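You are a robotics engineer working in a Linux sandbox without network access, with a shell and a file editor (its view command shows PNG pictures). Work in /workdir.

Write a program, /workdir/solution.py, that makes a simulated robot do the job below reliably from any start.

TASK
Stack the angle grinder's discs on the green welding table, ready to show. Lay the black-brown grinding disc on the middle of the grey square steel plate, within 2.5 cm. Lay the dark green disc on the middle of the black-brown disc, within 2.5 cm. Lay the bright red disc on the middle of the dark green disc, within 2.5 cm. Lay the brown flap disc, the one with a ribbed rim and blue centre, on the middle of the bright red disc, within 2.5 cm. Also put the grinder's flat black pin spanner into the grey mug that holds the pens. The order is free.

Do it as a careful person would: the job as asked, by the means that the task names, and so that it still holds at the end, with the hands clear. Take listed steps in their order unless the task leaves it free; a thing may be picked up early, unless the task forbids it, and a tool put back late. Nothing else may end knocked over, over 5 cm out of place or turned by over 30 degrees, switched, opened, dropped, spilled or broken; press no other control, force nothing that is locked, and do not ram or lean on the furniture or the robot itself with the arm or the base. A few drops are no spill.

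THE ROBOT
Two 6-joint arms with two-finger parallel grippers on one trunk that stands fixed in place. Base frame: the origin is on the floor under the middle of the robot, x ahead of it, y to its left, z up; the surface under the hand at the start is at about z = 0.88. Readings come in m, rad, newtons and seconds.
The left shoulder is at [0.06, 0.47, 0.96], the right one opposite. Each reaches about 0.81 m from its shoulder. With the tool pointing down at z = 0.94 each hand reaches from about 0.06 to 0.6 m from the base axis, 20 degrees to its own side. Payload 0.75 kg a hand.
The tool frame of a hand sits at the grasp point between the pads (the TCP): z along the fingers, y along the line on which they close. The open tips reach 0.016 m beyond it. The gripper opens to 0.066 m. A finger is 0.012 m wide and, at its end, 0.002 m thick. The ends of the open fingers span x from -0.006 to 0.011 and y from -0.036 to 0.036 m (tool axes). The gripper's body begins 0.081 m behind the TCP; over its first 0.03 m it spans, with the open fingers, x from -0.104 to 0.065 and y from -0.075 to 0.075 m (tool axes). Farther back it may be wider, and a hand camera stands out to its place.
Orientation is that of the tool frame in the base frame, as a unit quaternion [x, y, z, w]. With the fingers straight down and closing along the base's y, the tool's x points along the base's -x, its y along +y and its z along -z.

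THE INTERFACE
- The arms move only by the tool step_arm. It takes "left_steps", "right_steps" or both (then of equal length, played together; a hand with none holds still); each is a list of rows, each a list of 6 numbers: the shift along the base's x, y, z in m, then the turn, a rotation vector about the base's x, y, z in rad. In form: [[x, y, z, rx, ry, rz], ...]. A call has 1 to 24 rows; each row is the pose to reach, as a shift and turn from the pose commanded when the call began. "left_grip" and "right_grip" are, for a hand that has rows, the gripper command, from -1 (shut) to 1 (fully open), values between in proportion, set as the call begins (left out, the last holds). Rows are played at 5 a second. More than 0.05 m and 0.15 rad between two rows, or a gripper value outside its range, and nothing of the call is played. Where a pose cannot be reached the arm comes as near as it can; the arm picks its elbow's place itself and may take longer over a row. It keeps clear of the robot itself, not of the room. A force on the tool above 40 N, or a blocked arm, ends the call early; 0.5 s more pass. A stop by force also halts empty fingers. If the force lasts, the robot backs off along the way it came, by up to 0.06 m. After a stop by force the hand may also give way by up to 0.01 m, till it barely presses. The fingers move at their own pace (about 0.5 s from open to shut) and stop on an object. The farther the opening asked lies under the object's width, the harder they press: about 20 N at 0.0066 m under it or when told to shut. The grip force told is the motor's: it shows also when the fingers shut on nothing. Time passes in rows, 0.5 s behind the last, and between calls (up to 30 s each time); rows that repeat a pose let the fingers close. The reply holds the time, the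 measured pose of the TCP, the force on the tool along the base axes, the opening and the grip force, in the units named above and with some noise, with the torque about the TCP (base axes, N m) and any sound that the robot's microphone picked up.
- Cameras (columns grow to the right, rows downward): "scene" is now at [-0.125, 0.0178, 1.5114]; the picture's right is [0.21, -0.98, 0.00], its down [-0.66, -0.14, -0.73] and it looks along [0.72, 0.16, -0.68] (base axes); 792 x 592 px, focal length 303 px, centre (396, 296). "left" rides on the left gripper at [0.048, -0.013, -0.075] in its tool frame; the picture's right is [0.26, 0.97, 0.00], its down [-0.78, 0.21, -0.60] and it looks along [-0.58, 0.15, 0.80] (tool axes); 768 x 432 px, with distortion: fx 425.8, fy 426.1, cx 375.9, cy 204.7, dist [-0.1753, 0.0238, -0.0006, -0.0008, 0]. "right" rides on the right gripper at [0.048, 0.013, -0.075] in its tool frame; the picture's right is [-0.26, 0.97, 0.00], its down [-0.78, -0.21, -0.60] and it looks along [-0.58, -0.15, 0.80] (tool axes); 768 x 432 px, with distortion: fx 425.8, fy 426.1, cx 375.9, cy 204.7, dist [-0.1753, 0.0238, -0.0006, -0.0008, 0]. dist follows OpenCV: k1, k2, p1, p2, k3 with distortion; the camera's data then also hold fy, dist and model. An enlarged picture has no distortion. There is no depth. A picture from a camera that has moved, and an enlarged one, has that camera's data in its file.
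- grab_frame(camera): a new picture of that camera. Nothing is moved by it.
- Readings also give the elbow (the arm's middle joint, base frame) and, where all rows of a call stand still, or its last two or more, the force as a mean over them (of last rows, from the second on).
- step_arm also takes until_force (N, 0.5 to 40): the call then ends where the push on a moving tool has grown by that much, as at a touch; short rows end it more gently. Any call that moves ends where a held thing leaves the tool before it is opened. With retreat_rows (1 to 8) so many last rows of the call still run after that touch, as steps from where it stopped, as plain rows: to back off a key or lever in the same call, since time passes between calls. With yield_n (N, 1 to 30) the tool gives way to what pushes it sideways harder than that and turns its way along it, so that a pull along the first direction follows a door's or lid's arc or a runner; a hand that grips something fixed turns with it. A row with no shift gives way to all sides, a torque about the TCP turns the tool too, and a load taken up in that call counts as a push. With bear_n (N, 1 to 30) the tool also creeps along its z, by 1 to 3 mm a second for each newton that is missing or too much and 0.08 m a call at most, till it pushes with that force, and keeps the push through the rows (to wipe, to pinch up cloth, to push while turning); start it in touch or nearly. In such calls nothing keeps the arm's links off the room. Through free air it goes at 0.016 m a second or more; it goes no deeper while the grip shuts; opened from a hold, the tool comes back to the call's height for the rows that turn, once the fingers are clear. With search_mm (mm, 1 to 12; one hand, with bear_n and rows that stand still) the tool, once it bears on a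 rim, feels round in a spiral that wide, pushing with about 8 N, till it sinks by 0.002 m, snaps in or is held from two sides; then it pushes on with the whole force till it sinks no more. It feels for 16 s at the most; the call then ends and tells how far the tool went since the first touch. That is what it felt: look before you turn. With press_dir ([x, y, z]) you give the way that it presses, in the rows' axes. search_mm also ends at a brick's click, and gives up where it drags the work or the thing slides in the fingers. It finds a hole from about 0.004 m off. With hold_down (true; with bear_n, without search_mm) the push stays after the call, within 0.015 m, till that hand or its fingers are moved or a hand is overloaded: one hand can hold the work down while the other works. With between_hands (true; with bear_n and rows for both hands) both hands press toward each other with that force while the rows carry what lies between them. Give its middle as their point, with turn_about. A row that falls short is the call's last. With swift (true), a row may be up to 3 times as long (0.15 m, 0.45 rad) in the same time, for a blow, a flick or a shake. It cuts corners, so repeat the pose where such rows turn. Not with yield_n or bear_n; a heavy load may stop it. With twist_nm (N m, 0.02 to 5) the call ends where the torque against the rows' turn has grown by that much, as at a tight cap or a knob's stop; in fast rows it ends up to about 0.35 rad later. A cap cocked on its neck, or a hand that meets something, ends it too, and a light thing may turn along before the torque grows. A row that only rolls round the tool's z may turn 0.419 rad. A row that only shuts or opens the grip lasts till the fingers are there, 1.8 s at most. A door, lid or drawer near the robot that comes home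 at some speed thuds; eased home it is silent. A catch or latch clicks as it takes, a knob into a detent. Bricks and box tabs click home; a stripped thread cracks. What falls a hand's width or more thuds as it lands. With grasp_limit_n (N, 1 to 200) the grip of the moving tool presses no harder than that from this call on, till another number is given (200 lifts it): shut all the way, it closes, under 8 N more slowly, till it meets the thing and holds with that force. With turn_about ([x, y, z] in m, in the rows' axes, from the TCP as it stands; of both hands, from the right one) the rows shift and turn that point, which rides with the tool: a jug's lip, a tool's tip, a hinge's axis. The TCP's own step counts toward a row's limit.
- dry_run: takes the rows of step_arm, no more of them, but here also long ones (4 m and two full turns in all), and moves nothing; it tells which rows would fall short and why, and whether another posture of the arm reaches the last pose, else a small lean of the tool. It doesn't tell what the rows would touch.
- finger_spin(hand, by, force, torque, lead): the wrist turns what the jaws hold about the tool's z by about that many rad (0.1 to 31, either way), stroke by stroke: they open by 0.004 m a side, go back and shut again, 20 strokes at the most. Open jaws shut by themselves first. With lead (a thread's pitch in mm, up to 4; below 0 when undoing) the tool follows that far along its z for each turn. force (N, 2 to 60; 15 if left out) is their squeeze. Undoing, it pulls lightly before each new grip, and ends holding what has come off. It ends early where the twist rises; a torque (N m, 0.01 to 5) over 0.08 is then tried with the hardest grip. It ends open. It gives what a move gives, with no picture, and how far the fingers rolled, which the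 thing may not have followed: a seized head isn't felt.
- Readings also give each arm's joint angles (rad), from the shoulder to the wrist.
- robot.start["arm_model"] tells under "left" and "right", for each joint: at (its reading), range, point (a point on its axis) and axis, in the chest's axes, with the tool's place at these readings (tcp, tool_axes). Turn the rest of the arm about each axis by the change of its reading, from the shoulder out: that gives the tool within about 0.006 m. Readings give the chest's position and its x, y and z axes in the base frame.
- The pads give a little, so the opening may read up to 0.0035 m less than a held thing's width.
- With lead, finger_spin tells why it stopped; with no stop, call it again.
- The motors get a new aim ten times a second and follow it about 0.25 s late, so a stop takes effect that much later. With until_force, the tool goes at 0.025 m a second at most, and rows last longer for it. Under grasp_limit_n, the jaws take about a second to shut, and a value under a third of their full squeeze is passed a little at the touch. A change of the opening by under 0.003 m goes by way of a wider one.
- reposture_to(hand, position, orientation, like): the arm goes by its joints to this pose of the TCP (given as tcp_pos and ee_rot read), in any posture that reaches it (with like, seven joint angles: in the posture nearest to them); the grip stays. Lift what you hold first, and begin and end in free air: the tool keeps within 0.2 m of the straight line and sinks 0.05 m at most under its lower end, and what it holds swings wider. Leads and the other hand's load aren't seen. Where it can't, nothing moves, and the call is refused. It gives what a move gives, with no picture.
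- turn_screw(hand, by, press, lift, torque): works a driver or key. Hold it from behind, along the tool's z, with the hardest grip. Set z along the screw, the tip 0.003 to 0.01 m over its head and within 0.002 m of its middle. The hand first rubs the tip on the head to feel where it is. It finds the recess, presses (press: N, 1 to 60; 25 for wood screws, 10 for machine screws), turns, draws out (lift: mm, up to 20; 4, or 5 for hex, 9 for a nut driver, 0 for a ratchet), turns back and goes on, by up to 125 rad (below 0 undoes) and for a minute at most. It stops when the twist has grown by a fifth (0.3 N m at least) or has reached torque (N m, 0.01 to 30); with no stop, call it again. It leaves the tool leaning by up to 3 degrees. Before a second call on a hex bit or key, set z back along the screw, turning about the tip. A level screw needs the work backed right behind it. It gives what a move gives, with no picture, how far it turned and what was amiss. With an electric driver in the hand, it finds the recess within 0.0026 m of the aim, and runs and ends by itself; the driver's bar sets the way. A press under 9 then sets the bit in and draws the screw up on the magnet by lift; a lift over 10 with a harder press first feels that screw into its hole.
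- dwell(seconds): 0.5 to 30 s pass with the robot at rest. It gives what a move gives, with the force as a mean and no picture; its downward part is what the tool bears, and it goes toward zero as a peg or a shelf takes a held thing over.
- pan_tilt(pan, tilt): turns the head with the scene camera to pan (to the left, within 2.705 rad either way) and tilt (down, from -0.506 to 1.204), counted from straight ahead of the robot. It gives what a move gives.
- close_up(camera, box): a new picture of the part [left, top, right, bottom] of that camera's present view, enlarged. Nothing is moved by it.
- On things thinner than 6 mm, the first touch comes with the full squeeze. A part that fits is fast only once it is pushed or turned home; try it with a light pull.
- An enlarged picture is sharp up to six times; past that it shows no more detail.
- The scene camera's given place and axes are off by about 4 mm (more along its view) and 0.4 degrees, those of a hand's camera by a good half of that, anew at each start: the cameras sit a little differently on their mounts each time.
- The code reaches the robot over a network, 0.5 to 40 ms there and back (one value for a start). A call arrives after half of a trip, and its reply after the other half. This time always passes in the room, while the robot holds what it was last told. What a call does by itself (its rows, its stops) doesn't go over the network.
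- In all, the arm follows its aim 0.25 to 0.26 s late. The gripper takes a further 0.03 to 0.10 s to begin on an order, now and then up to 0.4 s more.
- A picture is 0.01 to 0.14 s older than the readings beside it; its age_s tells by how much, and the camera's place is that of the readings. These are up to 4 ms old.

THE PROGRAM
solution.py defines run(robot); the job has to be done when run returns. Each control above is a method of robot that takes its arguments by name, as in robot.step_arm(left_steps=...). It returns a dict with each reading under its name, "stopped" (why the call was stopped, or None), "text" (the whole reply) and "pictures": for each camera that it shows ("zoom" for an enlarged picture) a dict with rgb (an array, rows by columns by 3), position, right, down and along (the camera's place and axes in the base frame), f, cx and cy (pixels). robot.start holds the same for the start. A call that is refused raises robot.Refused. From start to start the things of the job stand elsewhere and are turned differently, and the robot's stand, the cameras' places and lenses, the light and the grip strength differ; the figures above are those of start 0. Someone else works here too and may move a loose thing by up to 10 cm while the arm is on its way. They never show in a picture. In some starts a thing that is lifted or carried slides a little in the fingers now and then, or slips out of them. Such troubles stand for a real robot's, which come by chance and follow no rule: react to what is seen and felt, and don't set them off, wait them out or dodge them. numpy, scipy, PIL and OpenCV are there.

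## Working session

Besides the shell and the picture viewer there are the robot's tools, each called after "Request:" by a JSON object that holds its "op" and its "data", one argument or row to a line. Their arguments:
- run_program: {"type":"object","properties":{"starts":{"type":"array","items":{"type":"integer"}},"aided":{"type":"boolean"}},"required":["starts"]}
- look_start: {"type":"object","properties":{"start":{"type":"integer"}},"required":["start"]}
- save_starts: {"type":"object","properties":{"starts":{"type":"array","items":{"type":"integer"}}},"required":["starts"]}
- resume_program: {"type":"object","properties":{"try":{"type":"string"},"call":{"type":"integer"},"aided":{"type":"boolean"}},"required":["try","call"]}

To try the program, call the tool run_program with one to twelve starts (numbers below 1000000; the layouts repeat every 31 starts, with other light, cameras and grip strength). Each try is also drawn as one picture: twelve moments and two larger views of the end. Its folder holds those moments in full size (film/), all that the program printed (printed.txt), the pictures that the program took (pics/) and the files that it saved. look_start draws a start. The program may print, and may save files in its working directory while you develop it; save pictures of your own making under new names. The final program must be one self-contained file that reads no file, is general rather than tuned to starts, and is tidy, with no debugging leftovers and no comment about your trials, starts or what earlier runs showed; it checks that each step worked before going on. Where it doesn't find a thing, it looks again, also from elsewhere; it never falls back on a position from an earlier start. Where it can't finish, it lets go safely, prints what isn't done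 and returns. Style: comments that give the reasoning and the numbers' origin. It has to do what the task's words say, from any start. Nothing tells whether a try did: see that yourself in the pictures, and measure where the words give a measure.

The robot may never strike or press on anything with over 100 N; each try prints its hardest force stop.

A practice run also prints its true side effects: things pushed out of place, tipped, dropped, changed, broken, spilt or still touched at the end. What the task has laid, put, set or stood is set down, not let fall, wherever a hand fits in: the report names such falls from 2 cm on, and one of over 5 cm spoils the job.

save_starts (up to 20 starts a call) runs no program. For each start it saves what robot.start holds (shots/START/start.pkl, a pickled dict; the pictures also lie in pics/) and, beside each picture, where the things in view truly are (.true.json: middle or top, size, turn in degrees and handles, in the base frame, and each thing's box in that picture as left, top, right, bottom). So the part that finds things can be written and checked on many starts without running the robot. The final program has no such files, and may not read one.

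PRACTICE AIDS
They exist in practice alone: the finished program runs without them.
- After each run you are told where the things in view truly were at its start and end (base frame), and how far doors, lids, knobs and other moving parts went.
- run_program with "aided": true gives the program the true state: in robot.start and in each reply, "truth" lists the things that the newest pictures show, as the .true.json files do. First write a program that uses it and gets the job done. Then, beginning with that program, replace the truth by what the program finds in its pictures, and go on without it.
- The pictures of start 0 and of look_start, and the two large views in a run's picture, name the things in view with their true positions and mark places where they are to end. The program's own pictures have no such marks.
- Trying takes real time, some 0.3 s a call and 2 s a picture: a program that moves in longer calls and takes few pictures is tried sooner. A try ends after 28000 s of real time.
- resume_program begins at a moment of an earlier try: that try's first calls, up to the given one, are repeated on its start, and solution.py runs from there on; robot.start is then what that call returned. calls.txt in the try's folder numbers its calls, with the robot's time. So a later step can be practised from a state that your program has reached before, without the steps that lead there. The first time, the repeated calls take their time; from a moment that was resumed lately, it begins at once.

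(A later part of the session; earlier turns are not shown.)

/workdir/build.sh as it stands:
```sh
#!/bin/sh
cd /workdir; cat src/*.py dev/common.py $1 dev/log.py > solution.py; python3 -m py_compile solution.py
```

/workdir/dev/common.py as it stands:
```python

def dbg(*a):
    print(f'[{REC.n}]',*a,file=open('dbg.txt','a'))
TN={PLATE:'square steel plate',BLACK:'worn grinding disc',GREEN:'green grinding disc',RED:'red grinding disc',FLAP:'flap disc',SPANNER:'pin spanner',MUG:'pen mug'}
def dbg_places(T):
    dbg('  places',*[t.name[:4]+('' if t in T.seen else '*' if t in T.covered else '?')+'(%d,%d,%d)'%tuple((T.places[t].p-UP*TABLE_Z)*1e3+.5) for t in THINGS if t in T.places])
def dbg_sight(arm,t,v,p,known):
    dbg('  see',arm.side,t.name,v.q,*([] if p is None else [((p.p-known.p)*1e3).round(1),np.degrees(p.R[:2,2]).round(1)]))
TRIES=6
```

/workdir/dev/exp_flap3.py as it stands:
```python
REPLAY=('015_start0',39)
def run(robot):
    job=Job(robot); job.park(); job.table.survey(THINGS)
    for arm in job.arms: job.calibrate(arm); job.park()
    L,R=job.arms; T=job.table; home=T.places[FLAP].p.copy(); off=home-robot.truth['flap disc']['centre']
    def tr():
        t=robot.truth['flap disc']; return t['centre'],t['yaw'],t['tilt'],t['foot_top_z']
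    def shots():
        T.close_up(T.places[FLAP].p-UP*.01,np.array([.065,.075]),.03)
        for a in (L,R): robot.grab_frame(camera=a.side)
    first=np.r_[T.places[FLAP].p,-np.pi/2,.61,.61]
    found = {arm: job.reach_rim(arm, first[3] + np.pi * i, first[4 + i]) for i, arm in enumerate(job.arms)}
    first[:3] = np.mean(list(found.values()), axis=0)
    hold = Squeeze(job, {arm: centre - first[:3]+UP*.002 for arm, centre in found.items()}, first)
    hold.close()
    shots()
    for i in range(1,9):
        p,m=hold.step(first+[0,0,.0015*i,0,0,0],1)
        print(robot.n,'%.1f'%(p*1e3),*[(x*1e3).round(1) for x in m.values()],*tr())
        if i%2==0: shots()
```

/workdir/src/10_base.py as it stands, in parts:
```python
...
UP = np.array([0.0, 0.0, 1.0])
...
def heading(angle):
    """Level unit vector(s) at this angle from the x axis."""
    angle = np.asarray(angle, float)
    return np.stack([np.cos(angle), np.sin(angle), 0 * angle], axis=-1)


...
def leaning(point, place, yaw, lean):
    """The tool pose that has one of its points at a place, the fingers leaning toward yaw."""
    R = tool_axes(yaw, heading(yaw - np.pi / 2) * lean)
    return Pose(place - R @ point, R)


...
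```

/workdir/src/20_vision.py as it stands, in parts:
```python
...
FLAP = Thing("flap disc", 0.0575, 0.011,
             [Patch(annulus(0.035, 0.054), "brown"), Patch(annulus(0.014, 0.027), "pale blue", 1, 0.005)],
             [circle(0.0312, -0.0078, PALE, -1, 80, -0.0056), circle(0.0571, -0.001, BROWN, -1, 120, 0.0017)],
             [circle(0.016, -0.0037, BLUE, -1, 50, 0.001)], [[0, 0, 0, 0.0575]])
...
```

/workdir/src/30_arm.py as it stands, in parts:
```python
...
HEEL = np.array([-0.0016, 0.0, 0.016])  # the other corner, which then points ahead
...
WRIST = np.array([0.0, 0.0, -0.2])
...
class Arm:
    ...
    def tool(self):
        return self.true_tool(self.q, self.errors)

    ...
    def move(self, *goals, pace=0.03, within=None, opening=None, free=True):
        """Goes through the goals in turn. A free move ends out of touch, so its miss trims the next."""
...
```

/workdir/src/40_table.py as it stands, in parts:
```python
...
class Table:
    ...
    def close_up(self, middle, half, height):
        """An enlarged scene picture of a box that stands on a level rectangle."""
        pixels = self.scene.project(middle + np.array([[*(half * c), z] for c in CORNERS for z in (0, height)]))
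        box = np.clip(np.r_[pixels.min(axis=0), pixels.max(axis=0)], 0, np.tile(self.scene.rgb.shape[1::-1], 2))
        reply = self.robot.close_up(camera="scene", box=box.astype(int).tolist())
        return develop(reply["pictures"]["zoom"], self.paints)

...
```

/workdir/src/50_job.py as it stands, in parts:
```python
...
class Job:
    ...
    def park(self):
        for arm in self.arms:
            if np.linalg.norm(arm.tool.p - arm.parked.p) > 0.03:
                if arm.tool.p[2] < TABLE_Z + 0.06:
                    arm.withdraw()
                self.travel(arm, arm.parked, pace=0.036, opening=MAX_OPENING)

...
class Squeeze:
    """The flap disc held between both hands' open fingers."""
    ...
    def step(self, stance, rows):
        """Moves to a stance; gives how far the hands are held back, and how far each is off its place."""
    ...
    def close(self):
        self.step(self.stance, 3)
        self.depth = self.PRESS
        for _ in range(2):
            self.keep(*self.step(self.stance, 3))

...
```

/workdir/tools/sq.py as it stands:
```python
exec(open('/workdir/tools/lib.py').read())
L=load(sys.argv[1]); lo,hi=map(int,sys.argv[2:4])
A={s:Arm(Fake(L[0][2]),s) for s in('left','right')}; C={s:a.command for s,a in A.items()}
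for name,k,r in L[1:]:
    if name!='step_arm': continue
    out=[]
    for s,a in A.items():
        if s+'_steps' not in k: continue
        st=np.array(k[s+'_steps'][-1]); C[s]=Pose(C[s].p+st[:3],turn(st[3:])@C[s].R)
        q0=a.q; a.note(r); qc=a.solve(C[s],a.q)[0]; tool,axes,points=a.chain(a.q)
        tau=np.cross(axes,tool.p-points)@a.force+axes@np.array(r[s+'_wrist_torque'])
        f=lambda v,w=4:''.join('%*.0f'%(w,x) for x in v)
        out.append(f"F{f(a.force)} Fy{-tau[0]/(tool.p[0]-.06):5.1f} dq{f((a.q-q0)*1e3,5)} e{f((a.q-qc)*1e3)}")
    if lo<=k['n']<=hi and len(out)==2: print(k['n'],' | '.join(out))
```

View /tmp/m.png

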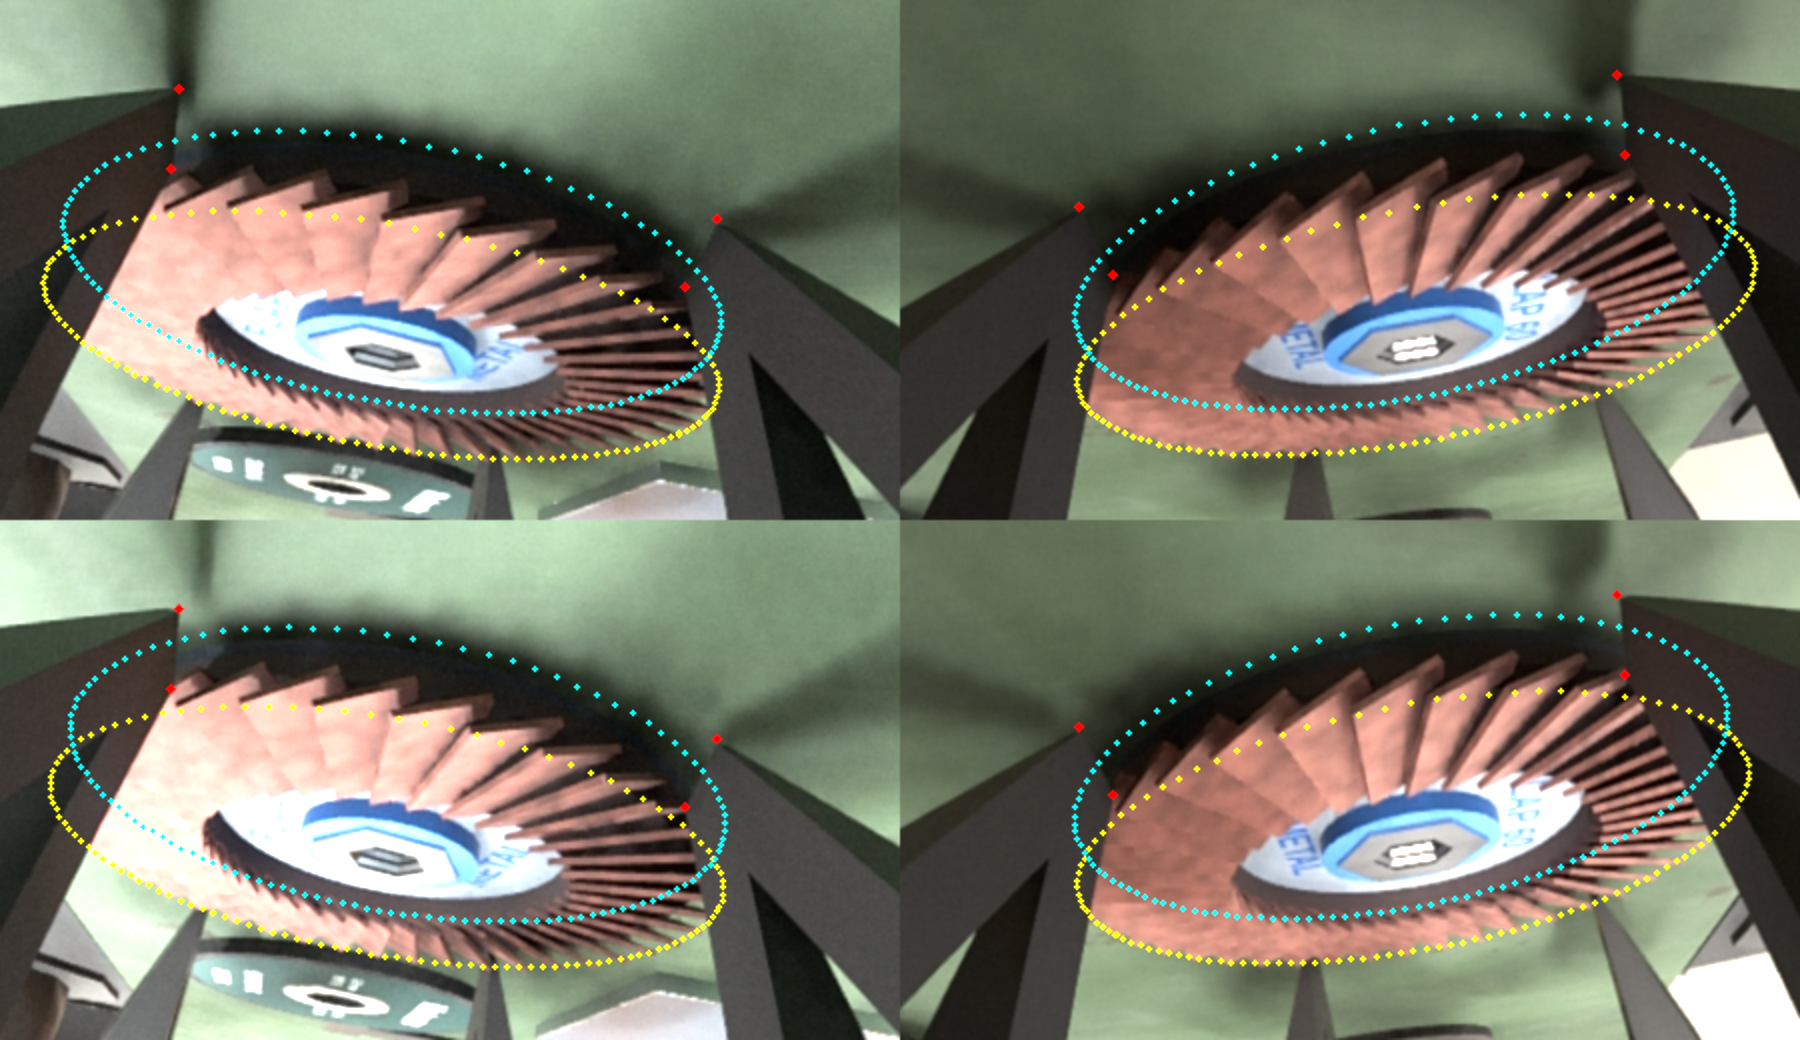

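```bash
cd /workdir; for n in 39 62 87 114 141 166 192 217 244 269 310 340 366 397; do python3 tools/sq.py 015_start0 $n $n; done; grep -E "^\[(39|62|87|114|141|166|192|217|244|269|310|340|366|397)\]" runs/015_start0/dbg.txt; grep "see " runs/015_start0/dbg.txt | cut -c1-90 | tail -22
```

```text
39 F  -6  11  -1 Fy  3.7 dq    1   -0   -1   -4   -1    5 e -16  12  11   4  10 -27 | F  -1 -10   2 Fy  7.9 dq   -0    2   -6   -6    7    7 e -14  19  12   3  10 -15
62 F  -8  13  -2 Fy  3.5 dq    0   -0   -2   -5   -0    5 e -18  16  11   0  14 -24 | F  -3 -14   1 Fy  7.0 dq   -3    4   -9   -3   12    3 e -14  23   5   9  17 -21
87 F  -4  11   0 Fy  6.6 dq    2    0   -3  -11    1   13 e -15  13   8  -2  11 -10 | F  -4 -12   2 Fy  3.6 dq   -0    1   -6   -4    8    6 e -13  18   9   7  14 -16
114 F  -3   6  -0 Fy  2.4 dq   -1    1   -2    0    2    4 e -11  17   4  -1  13 -16 | F  -0  -4   2 Fy  2.8 dq   -2   -0    1    4   -1   -5 e  -9  21   8  10   8 -18
141 F   3   3   0 Fy  6.2 dq    1    1    0    1   -5    3 e -12  18   4  -4  13 -12 | F   0  -5   1 Fy  4.7 dq   -3    0   -1    3    1   -2 e -11  23   7  12   8 -23
166 F   2   7   3 Fy  8.4 dq    0   -0    1    5   -6   -7 e -13  13   6  -8   8  -7 | F  -1  -8   1 Fy  5.8 dq   -2    1   -4   -1    6   -0 e -13  21  10  10  12 -22
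192 F  -3   9   1 Fy  5.2 dq    0    1   -3   -6    1    6 e -18  14   4   2  17 -16 | F  -8 -16  -0 Fy  1.4 dq   -1    1   -1    0    1   -1 e -11  19   9   9   9 -22
217 F  -9  13  -1 Fy  3.3 dq    0    0   -2   -6    0    8 e -16  15   8  -9  10 -11 | F  -4 -12   1 Fy  3.7 dq   -0    1   -3   -4    3    6 e -15  18  14   6  11 -17
244 F  -3   9  -0 Fy  5.1 dq   -0    0   -0   -0    0    0 e -14  14   6 -12  13  -7 | F -10 -20  -1 Fy  1.8 dq    0    1   -3   -4    3    4 e -13  19  11   0  13 -14
269 F  -6  10   2 Fy  3.7 dq   -1    0   -0    1    0    0 e -19  10   7  -7  13 -11 | F  -2 -10   2 Fy  4.7 dq   -3   -0    0    8    0  -12 e -17  21  11  13  19 -35
310 F  -4   9  -1 Fy  3.1 dq   -0    0   -1   -1    0    1 e -15  15   5  -3  19 -15 | F  -6 -13  -1 Fy  0.2 dq   -0   -0   -0   -0    0   -0 e -10  20   8  10  11 -19
340 F  -2   8   2 Fy  3.8 dq    0    1   -2   -3   -1    3 e -13  11   6  -3  16 -12 | F  -5 -12  -1 Fy  1.2 dq   -1    1   -4   -5    5    5 e -10  20  10   8   8 -19
366 F  -8   9  -2 Fy  0.9 dq    1    0   -2   -8    1   12 e -12  11  11   0  11 -13 | F -11 -19  -1 Fy -0.0 dq   -0    1   -5   -4    6    3 e  -9  22   6   2  11 -14
397 F  -6  10   2 Fy  2.9 dq   -0    1   -1   -1    1    1 e -14   7  10  -1  12 -11 | F  -6 -14  -0 Fy  1.5 dq   -1    2   -4   -1    4   -1 e -11  19   9  10  14 -24
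[39]    sq [0.315 0.101 0.891] depth 4.7 press 4.5 [ 1.9 -0.7 -1.9] [ 3.1 -0.3 -2.2] 13 10
[62]    sq [0.317 0.102 0.891] depth 4.5 press 4.7 [ 1.7  0.9 -1.7] [ 2.9  0.5 -1.9] 16 14
[87]    sq [0.319 0.103 0.891] depth 4.6 press 4.5 [ 2.  -0.7  0.2] [ 2.9 -0.6  0.5] 12 13
[114]    sq [0.32  0.104 0.891] depth 3.0 press 3.0 [ 1.  -0.2 -2.3] [ 2.7 -0.2 -0.5] 7 4
[141]    sq [0.322 0.104 0.891] depth 2.9 press 3.2 [ 1.7  0.1 -1.4] [ 2.9 -0.5 -1.8] 5 5
[166]    sq [0.322 0.104 0.89 ] depth 2.9 press 3.0 [ 1.8  0.  -0.8] [ 3.2 -0.2 -1.2] 8 8
[192]    sq [0.324 0.106 0.89 ] depth 3.0 press 3.1 [1.9 0.7 0.1] [ 3.   0.6 -0.2] 9 18
[217]    sq [0.325 0.107 0.89 ] depth 4.3 press 4.7 [ 2.5 -0.4 -1.7] [ 3.2 -1.2 -1.9] 16 13
[340]    sq [0.31  0.111 0.89 ] depth 3.0 press 3.0 [ 0.9 -1.  -0.1] [ 2.1 -0.9 -1.6] 8 13
[366]    sq [0.353 0.1   0.89 ] depth 3.2 press 3.0 [-0.3 -0.2 -0.7] [0.8 0.1 0.1] 12 22
[397]    sq [0.322 0.105 0.89 ] depth 3.2 press 2.9 [ 1.4 -0.7  0.4] [2.6 0.  0. ] 12 15
[95]   see left flap disc (0.58, 0.68) [ 0.7 -0.4  0.5] [0. 0.]
[104]   see right flap disc (0.72, 0.73) [-0.4  0.2 -0.4] [-0.   0.3]
[123]   see left flap disc (0.62, 0.68) [ 0.1 -0.6  0. ] [ 0.  -0.1]
[131]   see right flap disc (0.72, 0.72) [-0.3  0.1 -0.2] [0.  0.2]
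[148]   see left flap disc (0.59, 0.69) [-0.  -0.3  0.2] [-0.1 -0.1]
[156]   see right flap disc (0.71, 0.75) [-0.7  0.5 -0. ] [-0.   0.1]
[174]   see left flap disc (0.6, 0.69) [ 0.2 -0.   0.3] [-0.1  0.1]
[182]   see right flap disc (0.71, 0.71) [ 0.   0.2 -0. ] [0.2 0.2]
[199]   see left flap disc (0.6, 0.68) [-0.3  0.   0.2] [-0.1 -0.2]
[207]   see right flap disc (0.74, 0.76) [-0.4  0.8  0.1] [-0.   0.1]
[224]   see left flap disc (0.61, 0.71) [ 0.  -0.4  0.1] [ 0.1 -0.1]
[233]   see right flap disc (0.73, 0.75) [-0.5 -0.3 -0.1] [-0.2 -0.2]
[251]   see left flap disc (0.6, 0.68) [ 0.2 -0.3  0.1] [-0.1 -0.2]
[259]   see right flap disc (0.73, 0.71) [ 0.1 -0.5 -0. ] [-0.   0.2]
[290]   see left flap disc (0.63, 0.72) [-0.1 -0.4 -0.1] [0.3 0. ]
[298]   see right flap disc (0.72, 0.73) [-0.6  0.4  0.1] [ 0.1 -0.1]
[321]   see left flap disc (0.58, 0.68) [ 0.2 -0.3  0.2] [0. 0.]
[329]   see right flap disc (0.72, 0.75) [-0.1 -0.1  0. ] [0.  0.3]
[349]   see left flap disc (0.6, 0.67) [-0.1 -0.3  0.1] [ 0.1 -0. ]
[357]   see right flap disc (0.73, 0.76) [-0.4 -0.4  0.7] [-0.   0.3]
[379]   see left flap disc (0.63, 0.69) [0.3 0.6 0.1] [-0.1  0.1]
[387]   see right flap disc (0.73, 0.74) [0.1 0.1 0.1] [0.1 0.2]
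```

```bash
cd /workdir; python3 - <<'E'
s=open('dev/exp_flap3.py').read()
s=s[:s.index("    shots()\n    for i")]+'''    offs=hold.offsets
    def where():
        T.close_up(T.places[FLAP].p,np.array([.065,.075]),.03)
    for deg in (0,-4,-8,-12,-16,-20,-24,-28,-32,0,4,8,12,16,20,24,28,0):
        c=np.r_[(robot.truth['flap disc']['centre']+off)[:2],first[2]]
        st=np.r_[c,np.radians(-90+deg+robot.truth['flap disc']['yaw']-83),.61,.61]
        hold.depth=-.007; hold.step(hold.stance,2); hold.step(st,6)
        hold=Squeeze(job,offs,st); hold.close(); y=robot.truth['flap disc']['yaw']
        sep=np.linalg.norm(L.tool(HEEL)-R.tool(HEEL))
        p,m=hold.step(st+[0,0,.013,0,0,0],5); where()
        print(deg,'rel %.0f'%(y-np.degrees(st[3])-90),'sep %.1f press %.1f'%(sep*1e3,p*1e3),tr()[2:])
        if tr()[3][0]>.8805: hold.step(st,3)
'''
open('dev/exp_flap4.py','w').write(s)
E
./build.sh dev/exp_flap4.py
```

```text
(no output)
```

Request:
{"op": "resume_program", "data": {
  "try": "015_start0",
  "call": 39,
  "aided": true
}}

```text
start 0: the program ran to its end; ended at 231 s after 126 calls; force stops 0; side effects: none; picture: runs/017_start0/film.png
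truly, at the start (base frame, m): worn grinding disc middle [0.375, 0.391, 0.882], turned 13.0 degrees; square steel plate middle [0.444, -0.003, 0.883], turned -90.0 degrees; green grinding disc middle [0.32, -0.05, 0.882], turned -90.0 degrees; red grinding disc middle [0.369, -0.281, 0.883], turned -18.0 degrees; flap disc middle [0.311, 0.108, 0.885], turned 80.0 degrees; pin spanner middle [0.381, -0.13, 0.881], turned -90.0 degrees; pen mug middle [0.565, -0.243, 0.931], turned -90.0 degrees; blue paint pen middle [0.544, -0.205, 0.955], turned -85.0 degrees; green paint pen middle [0.557, -0.209, 0.95], turned -85.0 degrees; yellow paint pen middle [0.569, -0.243, 0.95], turned -85.0 degrees; gun hose middle [0.631, 0.084, 0.928]; earth lead middle [0.607, 0.123, 0.892]
truly, at the end (base frame, m): worn grinding disc middle [0.375, 0.391, 0.882], turned 13.0 degrees; square steel plate middle [0.444, -0.003, 0.883], turned -90.0 degrees; green grinding disc middle [0.32, -0.05, 0.882], turned -90.0 degrees; red grinding disc middle [0.369, -0.281, 0.883], turned -18.0 degrees; flap disc middle [0.349, 0.085, 0.885], turned 98.0 degrees; pin spanner middle [0.381, -0.13, 0.881], turned -90.0 degrees; pen mug middle [0.565, -0.243, 0.931], turned -90.0 degrees; earth lead middle [0.607, 0.123, 0.892]; gun hose middle [0.631, 0.084, 0.928]; gun trigger middle [0.637, 0.173, 0.898], slid to -0.0 (shut 0.0, open 0.005); blue paint pen middle [0.544, -0.205, 0.955], turned -85.0 degrees; earth clamp lever middle [0.686, 0.074, 0.896], turned to -0.0 degrees (shut 0.0, open 22.0); green paint pen middle [0.557, -0.209, 0.95], turned -85.0 degrees; welding gun middle [0.639, 0.165, 0.898], turned -114.0 degrees; earth clamp middle [0.706, 0.07, 0.895], turned -111.0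 degrees; yellow paint pen middle [0.569, -0.243, 0.95], turned -85.0 degrees
truly, parts that move: gun trigger slides from 0 (shut) to 5 (open) mm: -0 at the start, -0 to -0 on the way, -0 at the end; earth clamp lever turns from 0 (shut) to 22 (open) degrees: -0 at the start, -0 to -0 on the way, -0 at the end
0 rel 85 sep 97.0 press 4.5 (3, [0.884, 0.901])
-4 rel 88 sep 96.3 press 4.7 (3, [0.883, 0.901])
-8 rel 92 sep 96.5 press 4.4 (2, [0.885, 0.901])
-12 rel 98 sep 97.3 press 0.7 (0, [0.88, 0.891])
-16 rel 101 sep 97.0 press 4.3 (3, [0.883, 0.902])
-20 rel 104 sep 96.5 press 4.5 (3, [0.884, 0.903])
-24 rel 109 sep 96.7 press 4.4 (3, [0.884, 0.902])
-28 rel 114 sep 96.9 press 0.7 (0, [0.88, 0.891])
-32 rel 116 sep 96.7 press 4.5 (2, [0.884, 0.901])
0 rel 83 sep 96.4 press 0.3 (0, [0.88, 0.891])
4 rel 79 sep 96.4 press 4.5 (1, [0.885, 0.9])
8 rel 75 sep 96.0 press 4.5 (2, [0.883, 0.9])
12 rel 72 sep 96.3 press 4.5 (2, [0.885, 0.902])
16 rel 67 sep 96.5 press 0.3 (0, [0.88, 0.891])
20 rel 63 sep 96.2 press 4.5 (1, [0.887, 0.901])
24 rel 59 sep 95.7 press 4.5 (2, [0.884, 0.901])
CRASH Traceback (most recent call last):
  File "solution.py", line 1536, in run
    try: _run(REC)
         ~~~~^^^^^
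  File "solution.py", line 1494, in run
    hold=Squeeze(job,offs,st); hold.close(); y=robot.truth['flap disc']['yaw']
                               ~~~~~~~~~~^^
  File "solution.py", line 1413, in close
    self.step(self.stance, 3)
    ~~~~~~~~~^^^^^^^^^^^^^^^^
  File "solution.py", line 1406, in step
    move_together(aims, rows)
    ~~~~~~~~~~~~~^^^^^^^^^^^^
  File "solution.py", line 494, in move_together
    play({arm: arm.commands(arm.plan(goal, q=arm.aim, rows=rows), arm.aim) for arm, goal in goals.items()})
                            ~~~~~~~~^^^^^^^^^^^^^^^^^^^^^^^^^^^^
  File "solution.py", line 615, in plan
    raise Trouble("the %s hand cannot reach there" % self.side)
<run_path>.Trouble: the right hand cannot reach there
```

```bash
cd /workdir; cat dev/exp_flap.py; for r in 005_start0 006_start0 007_start4 008_start4 009_start6; do echo == $r; head -c 1300 runs/$r/printed.txt; done
```

```text
def run(robot):
    arms={s:Arm(robot,s) for s in ('left','right')}
    park={s:Pose([.28,y,1.12],tool_axes(0)) for s,y in (('left',.53),('right',-.53))}
    for s,a in arms.items(): a.move(park[s],.04)
    robot.pan_tilt(pan=0,tilt=0.85)
    scene=View(robot.grab_frame(camera='scene')['pictures']['scene'])
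    F=survey(robot,scene); a=arms['left']
    for t,dy,ln in ((BLACK,0,.3),(BLACK,1.5,0),(FLAP,1,.1),(FLAP,0,0)):
        y=bearing(F[t].p-a.shoulder)+dy
        a.move(tipat(F[t].p,y,ln,[-.022,0,.085])); p,_=see(a,t,F[t])
    def at(dx,dy,lean=0): return tipat(p.p+heading(y)*dx+heading(y+np.pi/2)*dy,y,lean,(TIP if lean==0 else np.array([.0087,0,.016]))+[0,.033,0])
    a.move(at(0,0).shifted(UP*.012),.02,within=.001); p,_=see(a,FLAP,F[FLAP],False)
    for dx,dy,lean in [(0,0,0),(0,.002,0),(0,-.003,0),(0,-.011,0),(0,.02,0),(0,.027,0),(0,.036,0),(0,0,.45),(-.003,0,.45),(-.005,0,.45),(-.007,0,.45),(-.009,0,.45)]:
        if dy>.015: dx,dy=dy,-.004
        g=at(dx,dy,lean); a.move(g.shifted(UP*.004),.005,within=.0007)
        a.move(g.shifted(-UP*.003),.002,learn=False); st(a,g,f'probe {dx} {dy} {lean}')
        while a.tool.p[2]-g.p[2]<-.0015 and a.force[2]<10 and a.tool.p[2]-g.p[2]>-.012:
            z=a.tool.p[2]-g.p[2]; a.move(g.shifted(UP*(z-.003)),.002,learn=False); st(a,g,'   deeper')
            if a.tool.p[2]-g.p[2]>z-.001: break
        if dx==0 and dy==0: a.look()
        a.move(g.shifted(UP*.008),.005)
    a.move(a.tool.shifted(UP*.08)); see(a,FLAP,F[FLAP],False)
== 005_start0
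  [call 20 stopped: stopped in row 1 (left hand): the force on the tool passed its limit at 40 N (the readings are from after the stop); the commanded pose is now the measured one ]
CRASH Traceback (most recent call last):
  File "solution.py", line 607, in run
    try: _run(REC)
         ~~~~^^^^^
  File "solution.py", line 580, in run
    a.move(a.tool.shifted(UP*.02),.005); a.move(a.tool.shifted(UP*.12)); a.move(park[a.side],.04)
                                         ~~~~~~^^^^^^^^^^^^^^^^^^^^^^^^
  File "solution.py", line 465, in move
    path = self.plan(goal, pace, spin)
  File "solution.py", line 428, in plan
    raise Trouble("the %s hand cannot reach there" % self.side)
<run_path>.Trouble: the left hand cannot reach there

== 006_start0
== 007_start4
CRASH Traceback (most recent call last):
  File "solution.py", line 618, in run
    try: _run(REC)
         ~~~~^^^^^
  File "solution.py", line 576, in run
    a.move(hold(a,fl[a].p,.012).shifted(UP*.012),.02); fl[a],_=see(a,FLAP,F[FLAP])
                                                               ~~~^^^^^^^^^^^^^^^^
  File "solution.py", line 550, in see
    seen=v.pose.inverse()*p
         ~~~~~~~~~~~~~~~~^~
  File "solution.py", line 63, in __mul__
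    return Pose(self(other.p), self.R @ other.R)
                     ^^^^^^^
AttributeError: 'NoneType' object has no attribute 'p'

== 008_start4
== 009_start6
```

```bash
cd /workdir; ls runs/006_start0; grep -E "probe|deeper" runs/006_start0/dbg.txt | cut -c1-130; ls runs/006_start0/pics | grep png | tail -8
```

```text
calls.txt
dbg.txt
film
film.png
log.pkl
pics
printed.txt
solution.py
[20]   probe 0 0 0 [-0.4  0.2 -0.3] [ 0.   0.  -0.1] F [ 1.8 -5.3 15.5] w 0.0657 0.0
[27]   probe 0 0.002 0 [ 0.9 -1.  -0.1] [ 0.  -0.2 -0.2] F [ 2.4 -3.7 11.7] w 0.0657 0.0
[33]   probe 0 -0.003 0 [-0.5 -0.1 -0.5] [-0.  -0.1 -0.1] F [ 2.3 -3.4 12.3] w 0.0661 0.1
[39]   probe 0 -0.011 0 [ 0.  -0.8 -0.2] [ 0.  -0.3  0.2] F [-0.8 -2.5 13.1] w 0.0657 0.0
[44]   probe 0.02 -0.004 0 [-0.2  0.1 -0.2] [-0.  -0.1 -0.1] F [-0.9  1.9  7.3] w 0.0661 0.1
[50]   probe 0.027 -0.004 0 [-0.1 -0.3 -0.3] [-0.2 -0.1 -0.2] F [ 5.2 -7.3 12.8] w 0.0657 0.0
[54]   probe 0.036 -0.004 0 [ 0.5 -0.5 -0.5] [-0.  0. -0.] F [ 2.7 -7.1 12.1] w 0.0661 0.2
[57]   probe 0 0 0.45 [-1.3 -0.5  0. ] [ 0.4 -0.6  0.2] F [ 0.3 -0.8  7.9] w 0.0661 0.0
[64]   probe -0.003 0 0.45 [ 0.2 -0.1 -0. ] [ 0.1 -0.6 -0. ] F [-0.6 -2.1 10.2] w 0.0661 0.0
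[67]   probe -0.005 0 0.45 [-0.3 -0.5 -0.1] [ 0.2 -0.1 -0.1] F [ 1.1 -1.4  9.1] w 0.0661 0.0
[70]   probe -0.007 0 0.45 [ 0.5 -0.5 -0.2] [-0.1 -0.3  0.2] F [0.  0.2 7.7] w 0.0661 0.0
[73]   probe -0.009 0 0.45 [-0.2 -0.1 -0.3] [ 0.1 -0.4  0.4] F [ 0.7 -2.1  9.1] w 0.0661 0.1
010_left.png
012_left.png
015_left.png
017_left.png
022_left.png
025_left.png
070_left.png
091_left.png
```

```bash
cd /workdir; python3 - <<'E'
s=open('dev/exp_flap3.py').read()
s=s[:s.index("    shots()\n    for i")]+'''    offs={a:o-UP*.001 for a,o in hold.offsets.items()}
    def where():
        T.close_up(T.places[FLAP].p,np.array([.065,.075]),.03)
    for rel,l1,l2,press in CONF:
        Squeeze.PRESS=press*1e-3
        c=np.r_[(robot.truth['flap disc']['centre']+off)[:2],first[2]]
        st=np.r_[c,np.radians(-90+(robot.truth['flap disc']['yaw']-83-rel+7.5)%15-7.5),l1,l2]
        hold.depth=-.007; hold.step(hold.stance,2); hold.step(st+[0,0,.004,0,0,0],7); hold.step(st,2)
        hold=Squeeze(job,offs,st); hold.close(); y=robot.truth['flap disc']['yaw']
        sep=np.linalg.norm(L.tool(HEEL)-R.tool(HEEL))
        p,m=hold.step(st+[0,0,.013,0,0,0],5); where()
        print(rel,l1,l2,press,'rel %.0f'%((y-np.degrees(st[3])-90-83+7.5)%15-7.5),'sep %.1f press %.1f'%(sep*1e3,p*1e3),tr()[2:])
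        if tr()[3][0]>.8805: hold.step(np.r_[first[:2],st[2:]],4)
CONF=[(0,a,b,3.5) for a,b in ((.61,.61),(.73,.73),(.85,.85),(1.,1.),(1.15,1.15),(.4,.85),(.25,1.),(.1,1.15),(.61,.61))]+[(7.5,a,a,3) for a in (.61,.73,.85,1.)]
'''
open('dev/exp_flap4.py','w').write(s)
E
./build.sh dev/exp_flap4.py
```

```text
(no output)
```

Request:
{"op": "resume_program", "data": {
  "try": "015_start0",
  "call": 39,
  "aided": true
}}

```text
start 0: the program ran to its end; ended at 122 s after 40 calls; force stops 0; side effects: flap disc is still touched; green disc is still touched; picture: runs/018_start0/film.png
truly, at the start (base frame, m): worn grinding disc middle [0.375, 0.391, 0.882], turned 13.0 degrees; square steel plate middle [0.444, -0.003, 0.883], turned -90.0 degrees; green grinding disc middle [0.32, -0.05, 0.882], turned -90.0 degrees; red grinding disc middle [0.369, -0.281, 0.883], turned -18.0 degrees; flap disc middle [0.311, 0.108, 0.885], turned 80.0 degrees; pin spanner middle [0.381, -0.13, 0.881], turned -90.0 degrees; pen mug middle [0.565, -0.243, 0.931], turned -90.0 degrees; blue paint pen middle [0.544, -0.205, 0.955], turned -85.0 degrees; green paint pen middle [0.557, -0.209, 0.95], turned -85.0 degrees; yellow paint pen middle [0.569, -0.243, 0.95], turned -85.0 degrees; gun hose middle [0.631, 0.084, 0.928]; earth lead middle [0.607, 0.123, 0.892]
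truly, at the end (base frame, m): worn grinding disc middle [0.375, 0.391, 0.882], turned 13.0 degrees; square steel plate middle [0.444, -0.003, 0.883], turned -90.0 degrees; green grinding disc middle [0.31, -0.034, 0.882], turned -94.0 degrees; red grinding disc middle [0.369, -0.281, 0.883], turned -18.0 degrees; flap disc middle [0.317, 0.103, 0.885], turned 93.0 degrees; pin spanner middle [0.381, -0.13, 0.881], turned -90.0 degrees; pen mug middle [0.565, -0.243, 0.931], turned -90.0 degrees; earth lead middle [0.607, 0.123, 0.892]; gun trigger middle [0.637, 0.173, 0.898], slid to -0.0 (shut 0.0, open 0.005); gun hose middle [0.631, 0.084, 0.928]; welder cord middle [0.622, 0.302, 0.905]; welding gun middle [0.639, 0.165, 0.898], turned -114.0 degrees; blue paint pen middle [0.544, -0.205, 0.955], turned -85.0 degrees; green paint pen middle [0.557, -0.209, 0.95], turned -85.0 degrees; earth clamp lever middle [0.686, 0.074, 0.896], turned to -0.0 degrees (shut 0.0, open 22.0); yellow paint pen middle [0.569, -0.243, 0.95], turned -85.0 degrees
truly, parts that move: gun trigger slides from 0 (shut) to 5 (open) mm: -0 at the start, -0 to -0 on the way, -0 at the end; earth clamp lever turns from 0 (shut) to 22 (open) degrees: -0 at the start, -0 to -0 on the way, -0 at the end
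0 0.61 0.61 3.5 rel 2 sep 96.6 press 3.6 (3, [0.883, 0.901])
0 0.73 0.73 3.5 rel 1 sep 97.1 press 0.5 (0, [0.88, 0.891])
0 0.85 0.85 3.5 rel 4 sep 96.0 press 3.6 (2, [0.885, 0.9])
0 1.0 1.0 3.5 rel 3 sep 96.1 press 0.6 (0, [0.88, 0.891])
CRASH Traceback (most recent call last):
  File "solution.py", line 1538, in run
    try: _run(REC)
         ~~~~^^^^^
  File "solution.py", line 1495, in run
    hold=Squeeze(job,offs,st); hold.close(); y=robot.truth['flap disc']['yaw']
                               ~~~~~~~~~~^^
  File "solution.py", line 1416, in close
    self.keep(*self.step(self.stance, 3))
    ~~~~~~~~~^^^^^^^^^^^^^^^^^^^^^^^^^^^^
  File "solution.py", line 1421, in keep
    raise Trouble("the flap disc is not between the hands")
<run_path>.Trouble: the flap disc is not between the hands
```

```bash
cd /workdir; cat > dev/exp_speed.py <<'E'
def run(robot):
    job=Job(robot); job.park()
    for arm in job.arms:
        yaw=-np.sign(arm.shoulder[1])*.85
        def at(r): return leaning(WRIST,arm.shoulder+UP*.2+heading(yaw)*np.sqrt(r*r-.04),yaw*1.8,.73)
        out=[]
        arm.move(at(.45))
        for pace in (.02,.01,.004,.0015,.0005):
            try:
                arm.move(at(.51 if pace>.002 else .54),pace=.004); arm.move(at(.598),pace=pace,free=False); out.append('no')
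            except Trouble as e: pass
            r=np.linalg.norm(arm.tool(WRIST)-arm.shoulder); out.append('%.3f'%r)
            for _ in range(8):
                try: arm.move(at(.53),pace=.002,free=False); break
                except Trouble: out.append('!')
        print(arm.side,*out); job.park()
E
./build.sh dev/exp_speed.py
```

```text
(no output)
```

Request:
{"op": "run_program", "data": {
  "starts": [0,4,31,35],
  "aided": true
}}

```text
start 0: the program ran to its end; ended at 230 s after 62 calls; force stops 0; side effects: none; picture: runs/019_start0/film.png
truly, at the start (base frame, m): worn grinding disc middle [0.375, 0.391, 0.882], turned 13.0 degrees; square steel plate middle [0.444, -0.003, 0.883], turned -90.0 degrees; green grinding disc middle [0.32, -0.05, 0.882], turned -90.0 degrees; red grinding disc middle [0.369, -0.281, 0.883], turned -18.0 degrees; flap disc middle [0.311, 0.108, 0.885], turned 80.0 degrees; pin spanner middle [0.381, -0.13, 0.881], turned -90.0 degrees; pen mug middle [0.565, -0.243, 0.931], turned -90.0 degrees; blue paint pen middle [0.544, -0.205, 0.955], turned -85.0 degrees; green paint pen middle [0.557, -0.209, 0.95], turned -85.0 degrees; yellow paint pen middle [0.569, -0.243, 0.95], turned -85.0 degrees; gun hose middle [0.631, 0.084, 0.928]; earth lead middle [0.607, 0.123, 0.892]
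truly, at the end (base frame, m): worn grinding disc middle [0.375, 0.391, 0.882], turned 13.0 degrees; square steel plate middle [0.444, -0.003, 0.883], turned -90.0 degrees; green grinding disc middle [0.32, -0.05, 0.882], turned -90.0 degrees; red grinding disc middle [0.369, -0.281, 0.883], turned -18.0 degrees; flap disc middle [0.311, 0.108, 0.885], turned 80.0 degrees; pin spanner middle [0.381, -0.13, 0.881], turned -90.0 degrees; pen mug middle [0.565, -0.243, 0.931], turned -90.0 degrees; yellow paint pen middle [0.569, -0.243, 0.95], turned -85.0 degrees; blue paint pen middle [0.544, -0.205, 0.955], turned -85.0 degrees
truly, parts that move: gun trigger slides from 0 (shut) to 5 (open) mm: -0 at the start, -0 to -0 on the way, -0 at the end; earth clamp lever turns from 0 (shut) to 22 (open) degrees: -0 at the start, -0 to -0 on the way, -0 at the end; wire speed dial turns from 0 (shut) to 270 (open) degrees: 135 at the start, 135 to 135 on the way, 135 at the end
left no 0.597 no 0.597 no 0.598 no 0.597 no 0.598
right no 0.599 no 0.597 no 0.598 no 0.599 no 0.599

start 4: the program ran to its end; ended at 228 s after 62 calls; force stops 0; side effects: none; picture: runs/019_start4/film.png
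truly, at the start (base frame, m): worn grinding disc middle [0.324, 0.327, 0.882], turned -99.0 degrees; square steel plate middle [0.43, -0.007, 0.883], turned -90.0 degrees; green grinding disc middle [0.32, -0.05, 0.882], turned -90.0 degrees; red grinding disc middle [0.398, -0.383, 0.883], turned -17.0 degrees; flap disc middle [0.333, 0.13, 0.885], turned 6.0 degrees; pin spanner middle [0.381, -0.13, 0.881], turned -90.0 degrees; pen mug middle [0.565, -0.243, 0.931], turned -90.0 degrees; blue paint pen middle [0.544, -0.205, 0.955], turned -85.0 degrees; green paint pen middle [0.557, -0.209, 0.95], turned -85.0 degrees; yellow paint pen middle [0.569, -0.242, 0.95], turned -85.0 degrees; welder cord middle [0.622, 0.302, 0.905]
truly, at the end (base frame, m): worn grinding disc middle [0.324, 0.327, 0.882], turned -99.0 degrees; square steel plate middle [0.43, -0.007, 0.883], turned -90.0 degrees; green grinding disc middle [0.32, -0.05, 0.882], turned -90.0 degrees; red grinding disc middle [0.398, -0.383, 0.883], turned -17.0 degrees; flap disc middle [0.333, 0.13, 0.885], turned 6.0 degrees; pin spanner middle [0.381, -0.13, 0.881], turned -90.0 degrees; pen mug middle [0.565, -0.243, 0.931], turned -90.0 degrees; yellow paint pen middle [0.569, -0.242, 0.95], turned -85.0 degrees; blue paint pen middle [0.544, -0.205, 0.955], turned -85.0 degrees
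truly, parts that move: gun trigger slides from 0 (shut) to 5 (open) mm: -0 at the start, -0 to -0 on the way, -0 at the end; earth clamp lever turns from 0 (shut) to 22 (open) degrees: -0 at the start, -0 to -0 on the way, -0 at the end; wire speed dial turns from 0 (shut) to 270 (open) degrees: 135 at the start, 135 to 135 on the way, 135 at the end
left no 0.598 no 0.599 no 0.597 no 0.598 no 0.597
right no 0.597 no 0.596 no 0.596 no 0.597 no 0.598

start 31: the program ran to its end; ended at 230 s after 62 calls; force stops 0; side effects: none; picture: runs/019_start31/film.png
truly, at the start (base frame, m): worn grinding disc middle [0.375, 0.391, 0.882], turned 13.0 degrees; square steel plate middle [0.444, -0.003, 0.883], turned -90.0 degrees; green grinding disc middle [0.32, -0.05, 0.882], turned -90.0 degrees; red grinding disc middle [0.369, -0.281, 0.883], turned -18.0 degrees; flap disc middle [0.311, 0.108, 0.885], turned 80.0 degrees; pin spanner middle [0.381, -0.13, 0.881], turned -90.0 degrees; pen mug middle [0.565, -0.243, 0.931], turned -90.0 degrees; blue paint pen middle [0.544, -0.205, 0.955], turned -85.0 degrees; green paint pen middle [0.557, -0.209, 0.95], turned -85.0 degrees; yellow paint pen middle [0.569, -0.243, 0.95], turned -85.0 degrees; gun hose middle [0.631, 0.084, 0.928]; earth lead middle [0.607, 0.123, 0.892]
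truly, at the end (base frame, m): worn grinding disc middle [0.375, 0.391, 0.882], turned 13.0 degrees; square steel plate middle [0.444, -0.003, 0.883], turned -90.0 degrees; green grinding disc middle [0.32, -0.05, 0.882], turned -90.0 degrees; red grinding disc middle [0.369, -0.281, 0.883], turned -18.0 degrees; flap disc middle [0.311, 0.108, 0.885], turned 80.0 degrees; pin spanner middle [0.381, -0.13, 0.881], turned -90.0 degrees; pen mug middle [0.565, -0.243, 0.931], turned -90.0 degrees; yellow paint pen middle [0.569, -0.243, 0.95], turned -85.0 degrees; blue paint pen middle [0.544, -0.205, 0.955], turned -85.0 degrees
truly, parts that move: gun trigger slides from 0 (shut) to 5 (open) mm: -0 at the start, -0 to -0 on the way, -0 at the end; earth clamp lever turns from 0 (shut) to 22 (open) degrees: -0 at the start, -0 to -0 on the way, -0 at the end; wire speed dial turns from 0 (shut) to 270 (open) degrees: 135 at the start, 135 to 135 on the way, 135 at the end
left no 0.598 no 0.599 no 0.597 no 0.598 no 0.597
right no 0.599 no 0.598 no 0.597 no 0.597 no 0.599

start 35: the program ran to its end; ended at 229 s after 62 calls; force stops 0; side effects: none; picture: runs/019_start35/film.png
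truly, at the start (base frame, m): worn grinding disc middle [0.324, 0.327, 0.882], turned -99.0 degrees; square steel plate middle [0.43, -0.007, 0.883], turned -90.0 degrees; green grinding disc middle [0.32, -0.05, 0.882], turned -90.0 degrees; red grinding disc middle [0.398, -0.383, 0.883], turned -17.0 degrees; flap disc middle [0.333, 0.13, 0.885], turned 6.0 degrees; pin spanner middle [0.381, -0.13, 0.881], turned -90.0 degrees; pen mug middle [0.565, -0.243, 0.931], turned -90.0 degrees; blue paint pen middle [0.544, -0.205, 0.955], turned -85.0 degrees; green paint pen middle [0.557, -0.209, 0.95], turned -85.0 degrees; yellow paint pen middle [0.569, -0.242, 0.95], turned -85.0 degrees; welder cord middle [0.622, 0.302, 0.905]
truly, at the end (base frame, m): worn grinding disc middle [0.324, 0.327, 0.882], turned -99.0 degrees; square steel plate middle [0.43, -0.007, 0.883], turned -90.0 degrees; green grinding disc middle [0.32, -0.05, 0.882], turned -90.0 degrees; red grinding disc middle [0.398, -0.383, 0.883], turned -17.0 degrees; flap disc middle [0.333, 0.13, 0.885], turned 6.0 degrees; pin spanner middle [0.381, -0.13, 0.881], turned -90.0 degrees; pen mug middle [0.565, -0.243, 0.931], turned -90.0 degrees; yellow paint pen middle [0.569, -0.242, 0.95], turned -85.0 degrees; blue paint pen middle [0.544, -0.205, 0.955], turned -85.0 degrees
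truly, parts that move: gun trigger slides from 0 (shut) to 5 (open) mm: -0 at the start, -0 to -0 on the way, -0 at the end; earth clamp lever turns from 0 (shut) to 22 (open) degrees: -0 at the start, -0 to -0 on the way, -0 at the end; wire speed dial turns from 0 (shut) to 270 (open) degrees: 135 at the start, 135 to 135 on the way, 135 at the end
left no 0.598 no 0.599 no 0.597 no 0.597 no 0.597
right no 0.597 no 0.598 no 0.597 no 0.598 no 0.599
```

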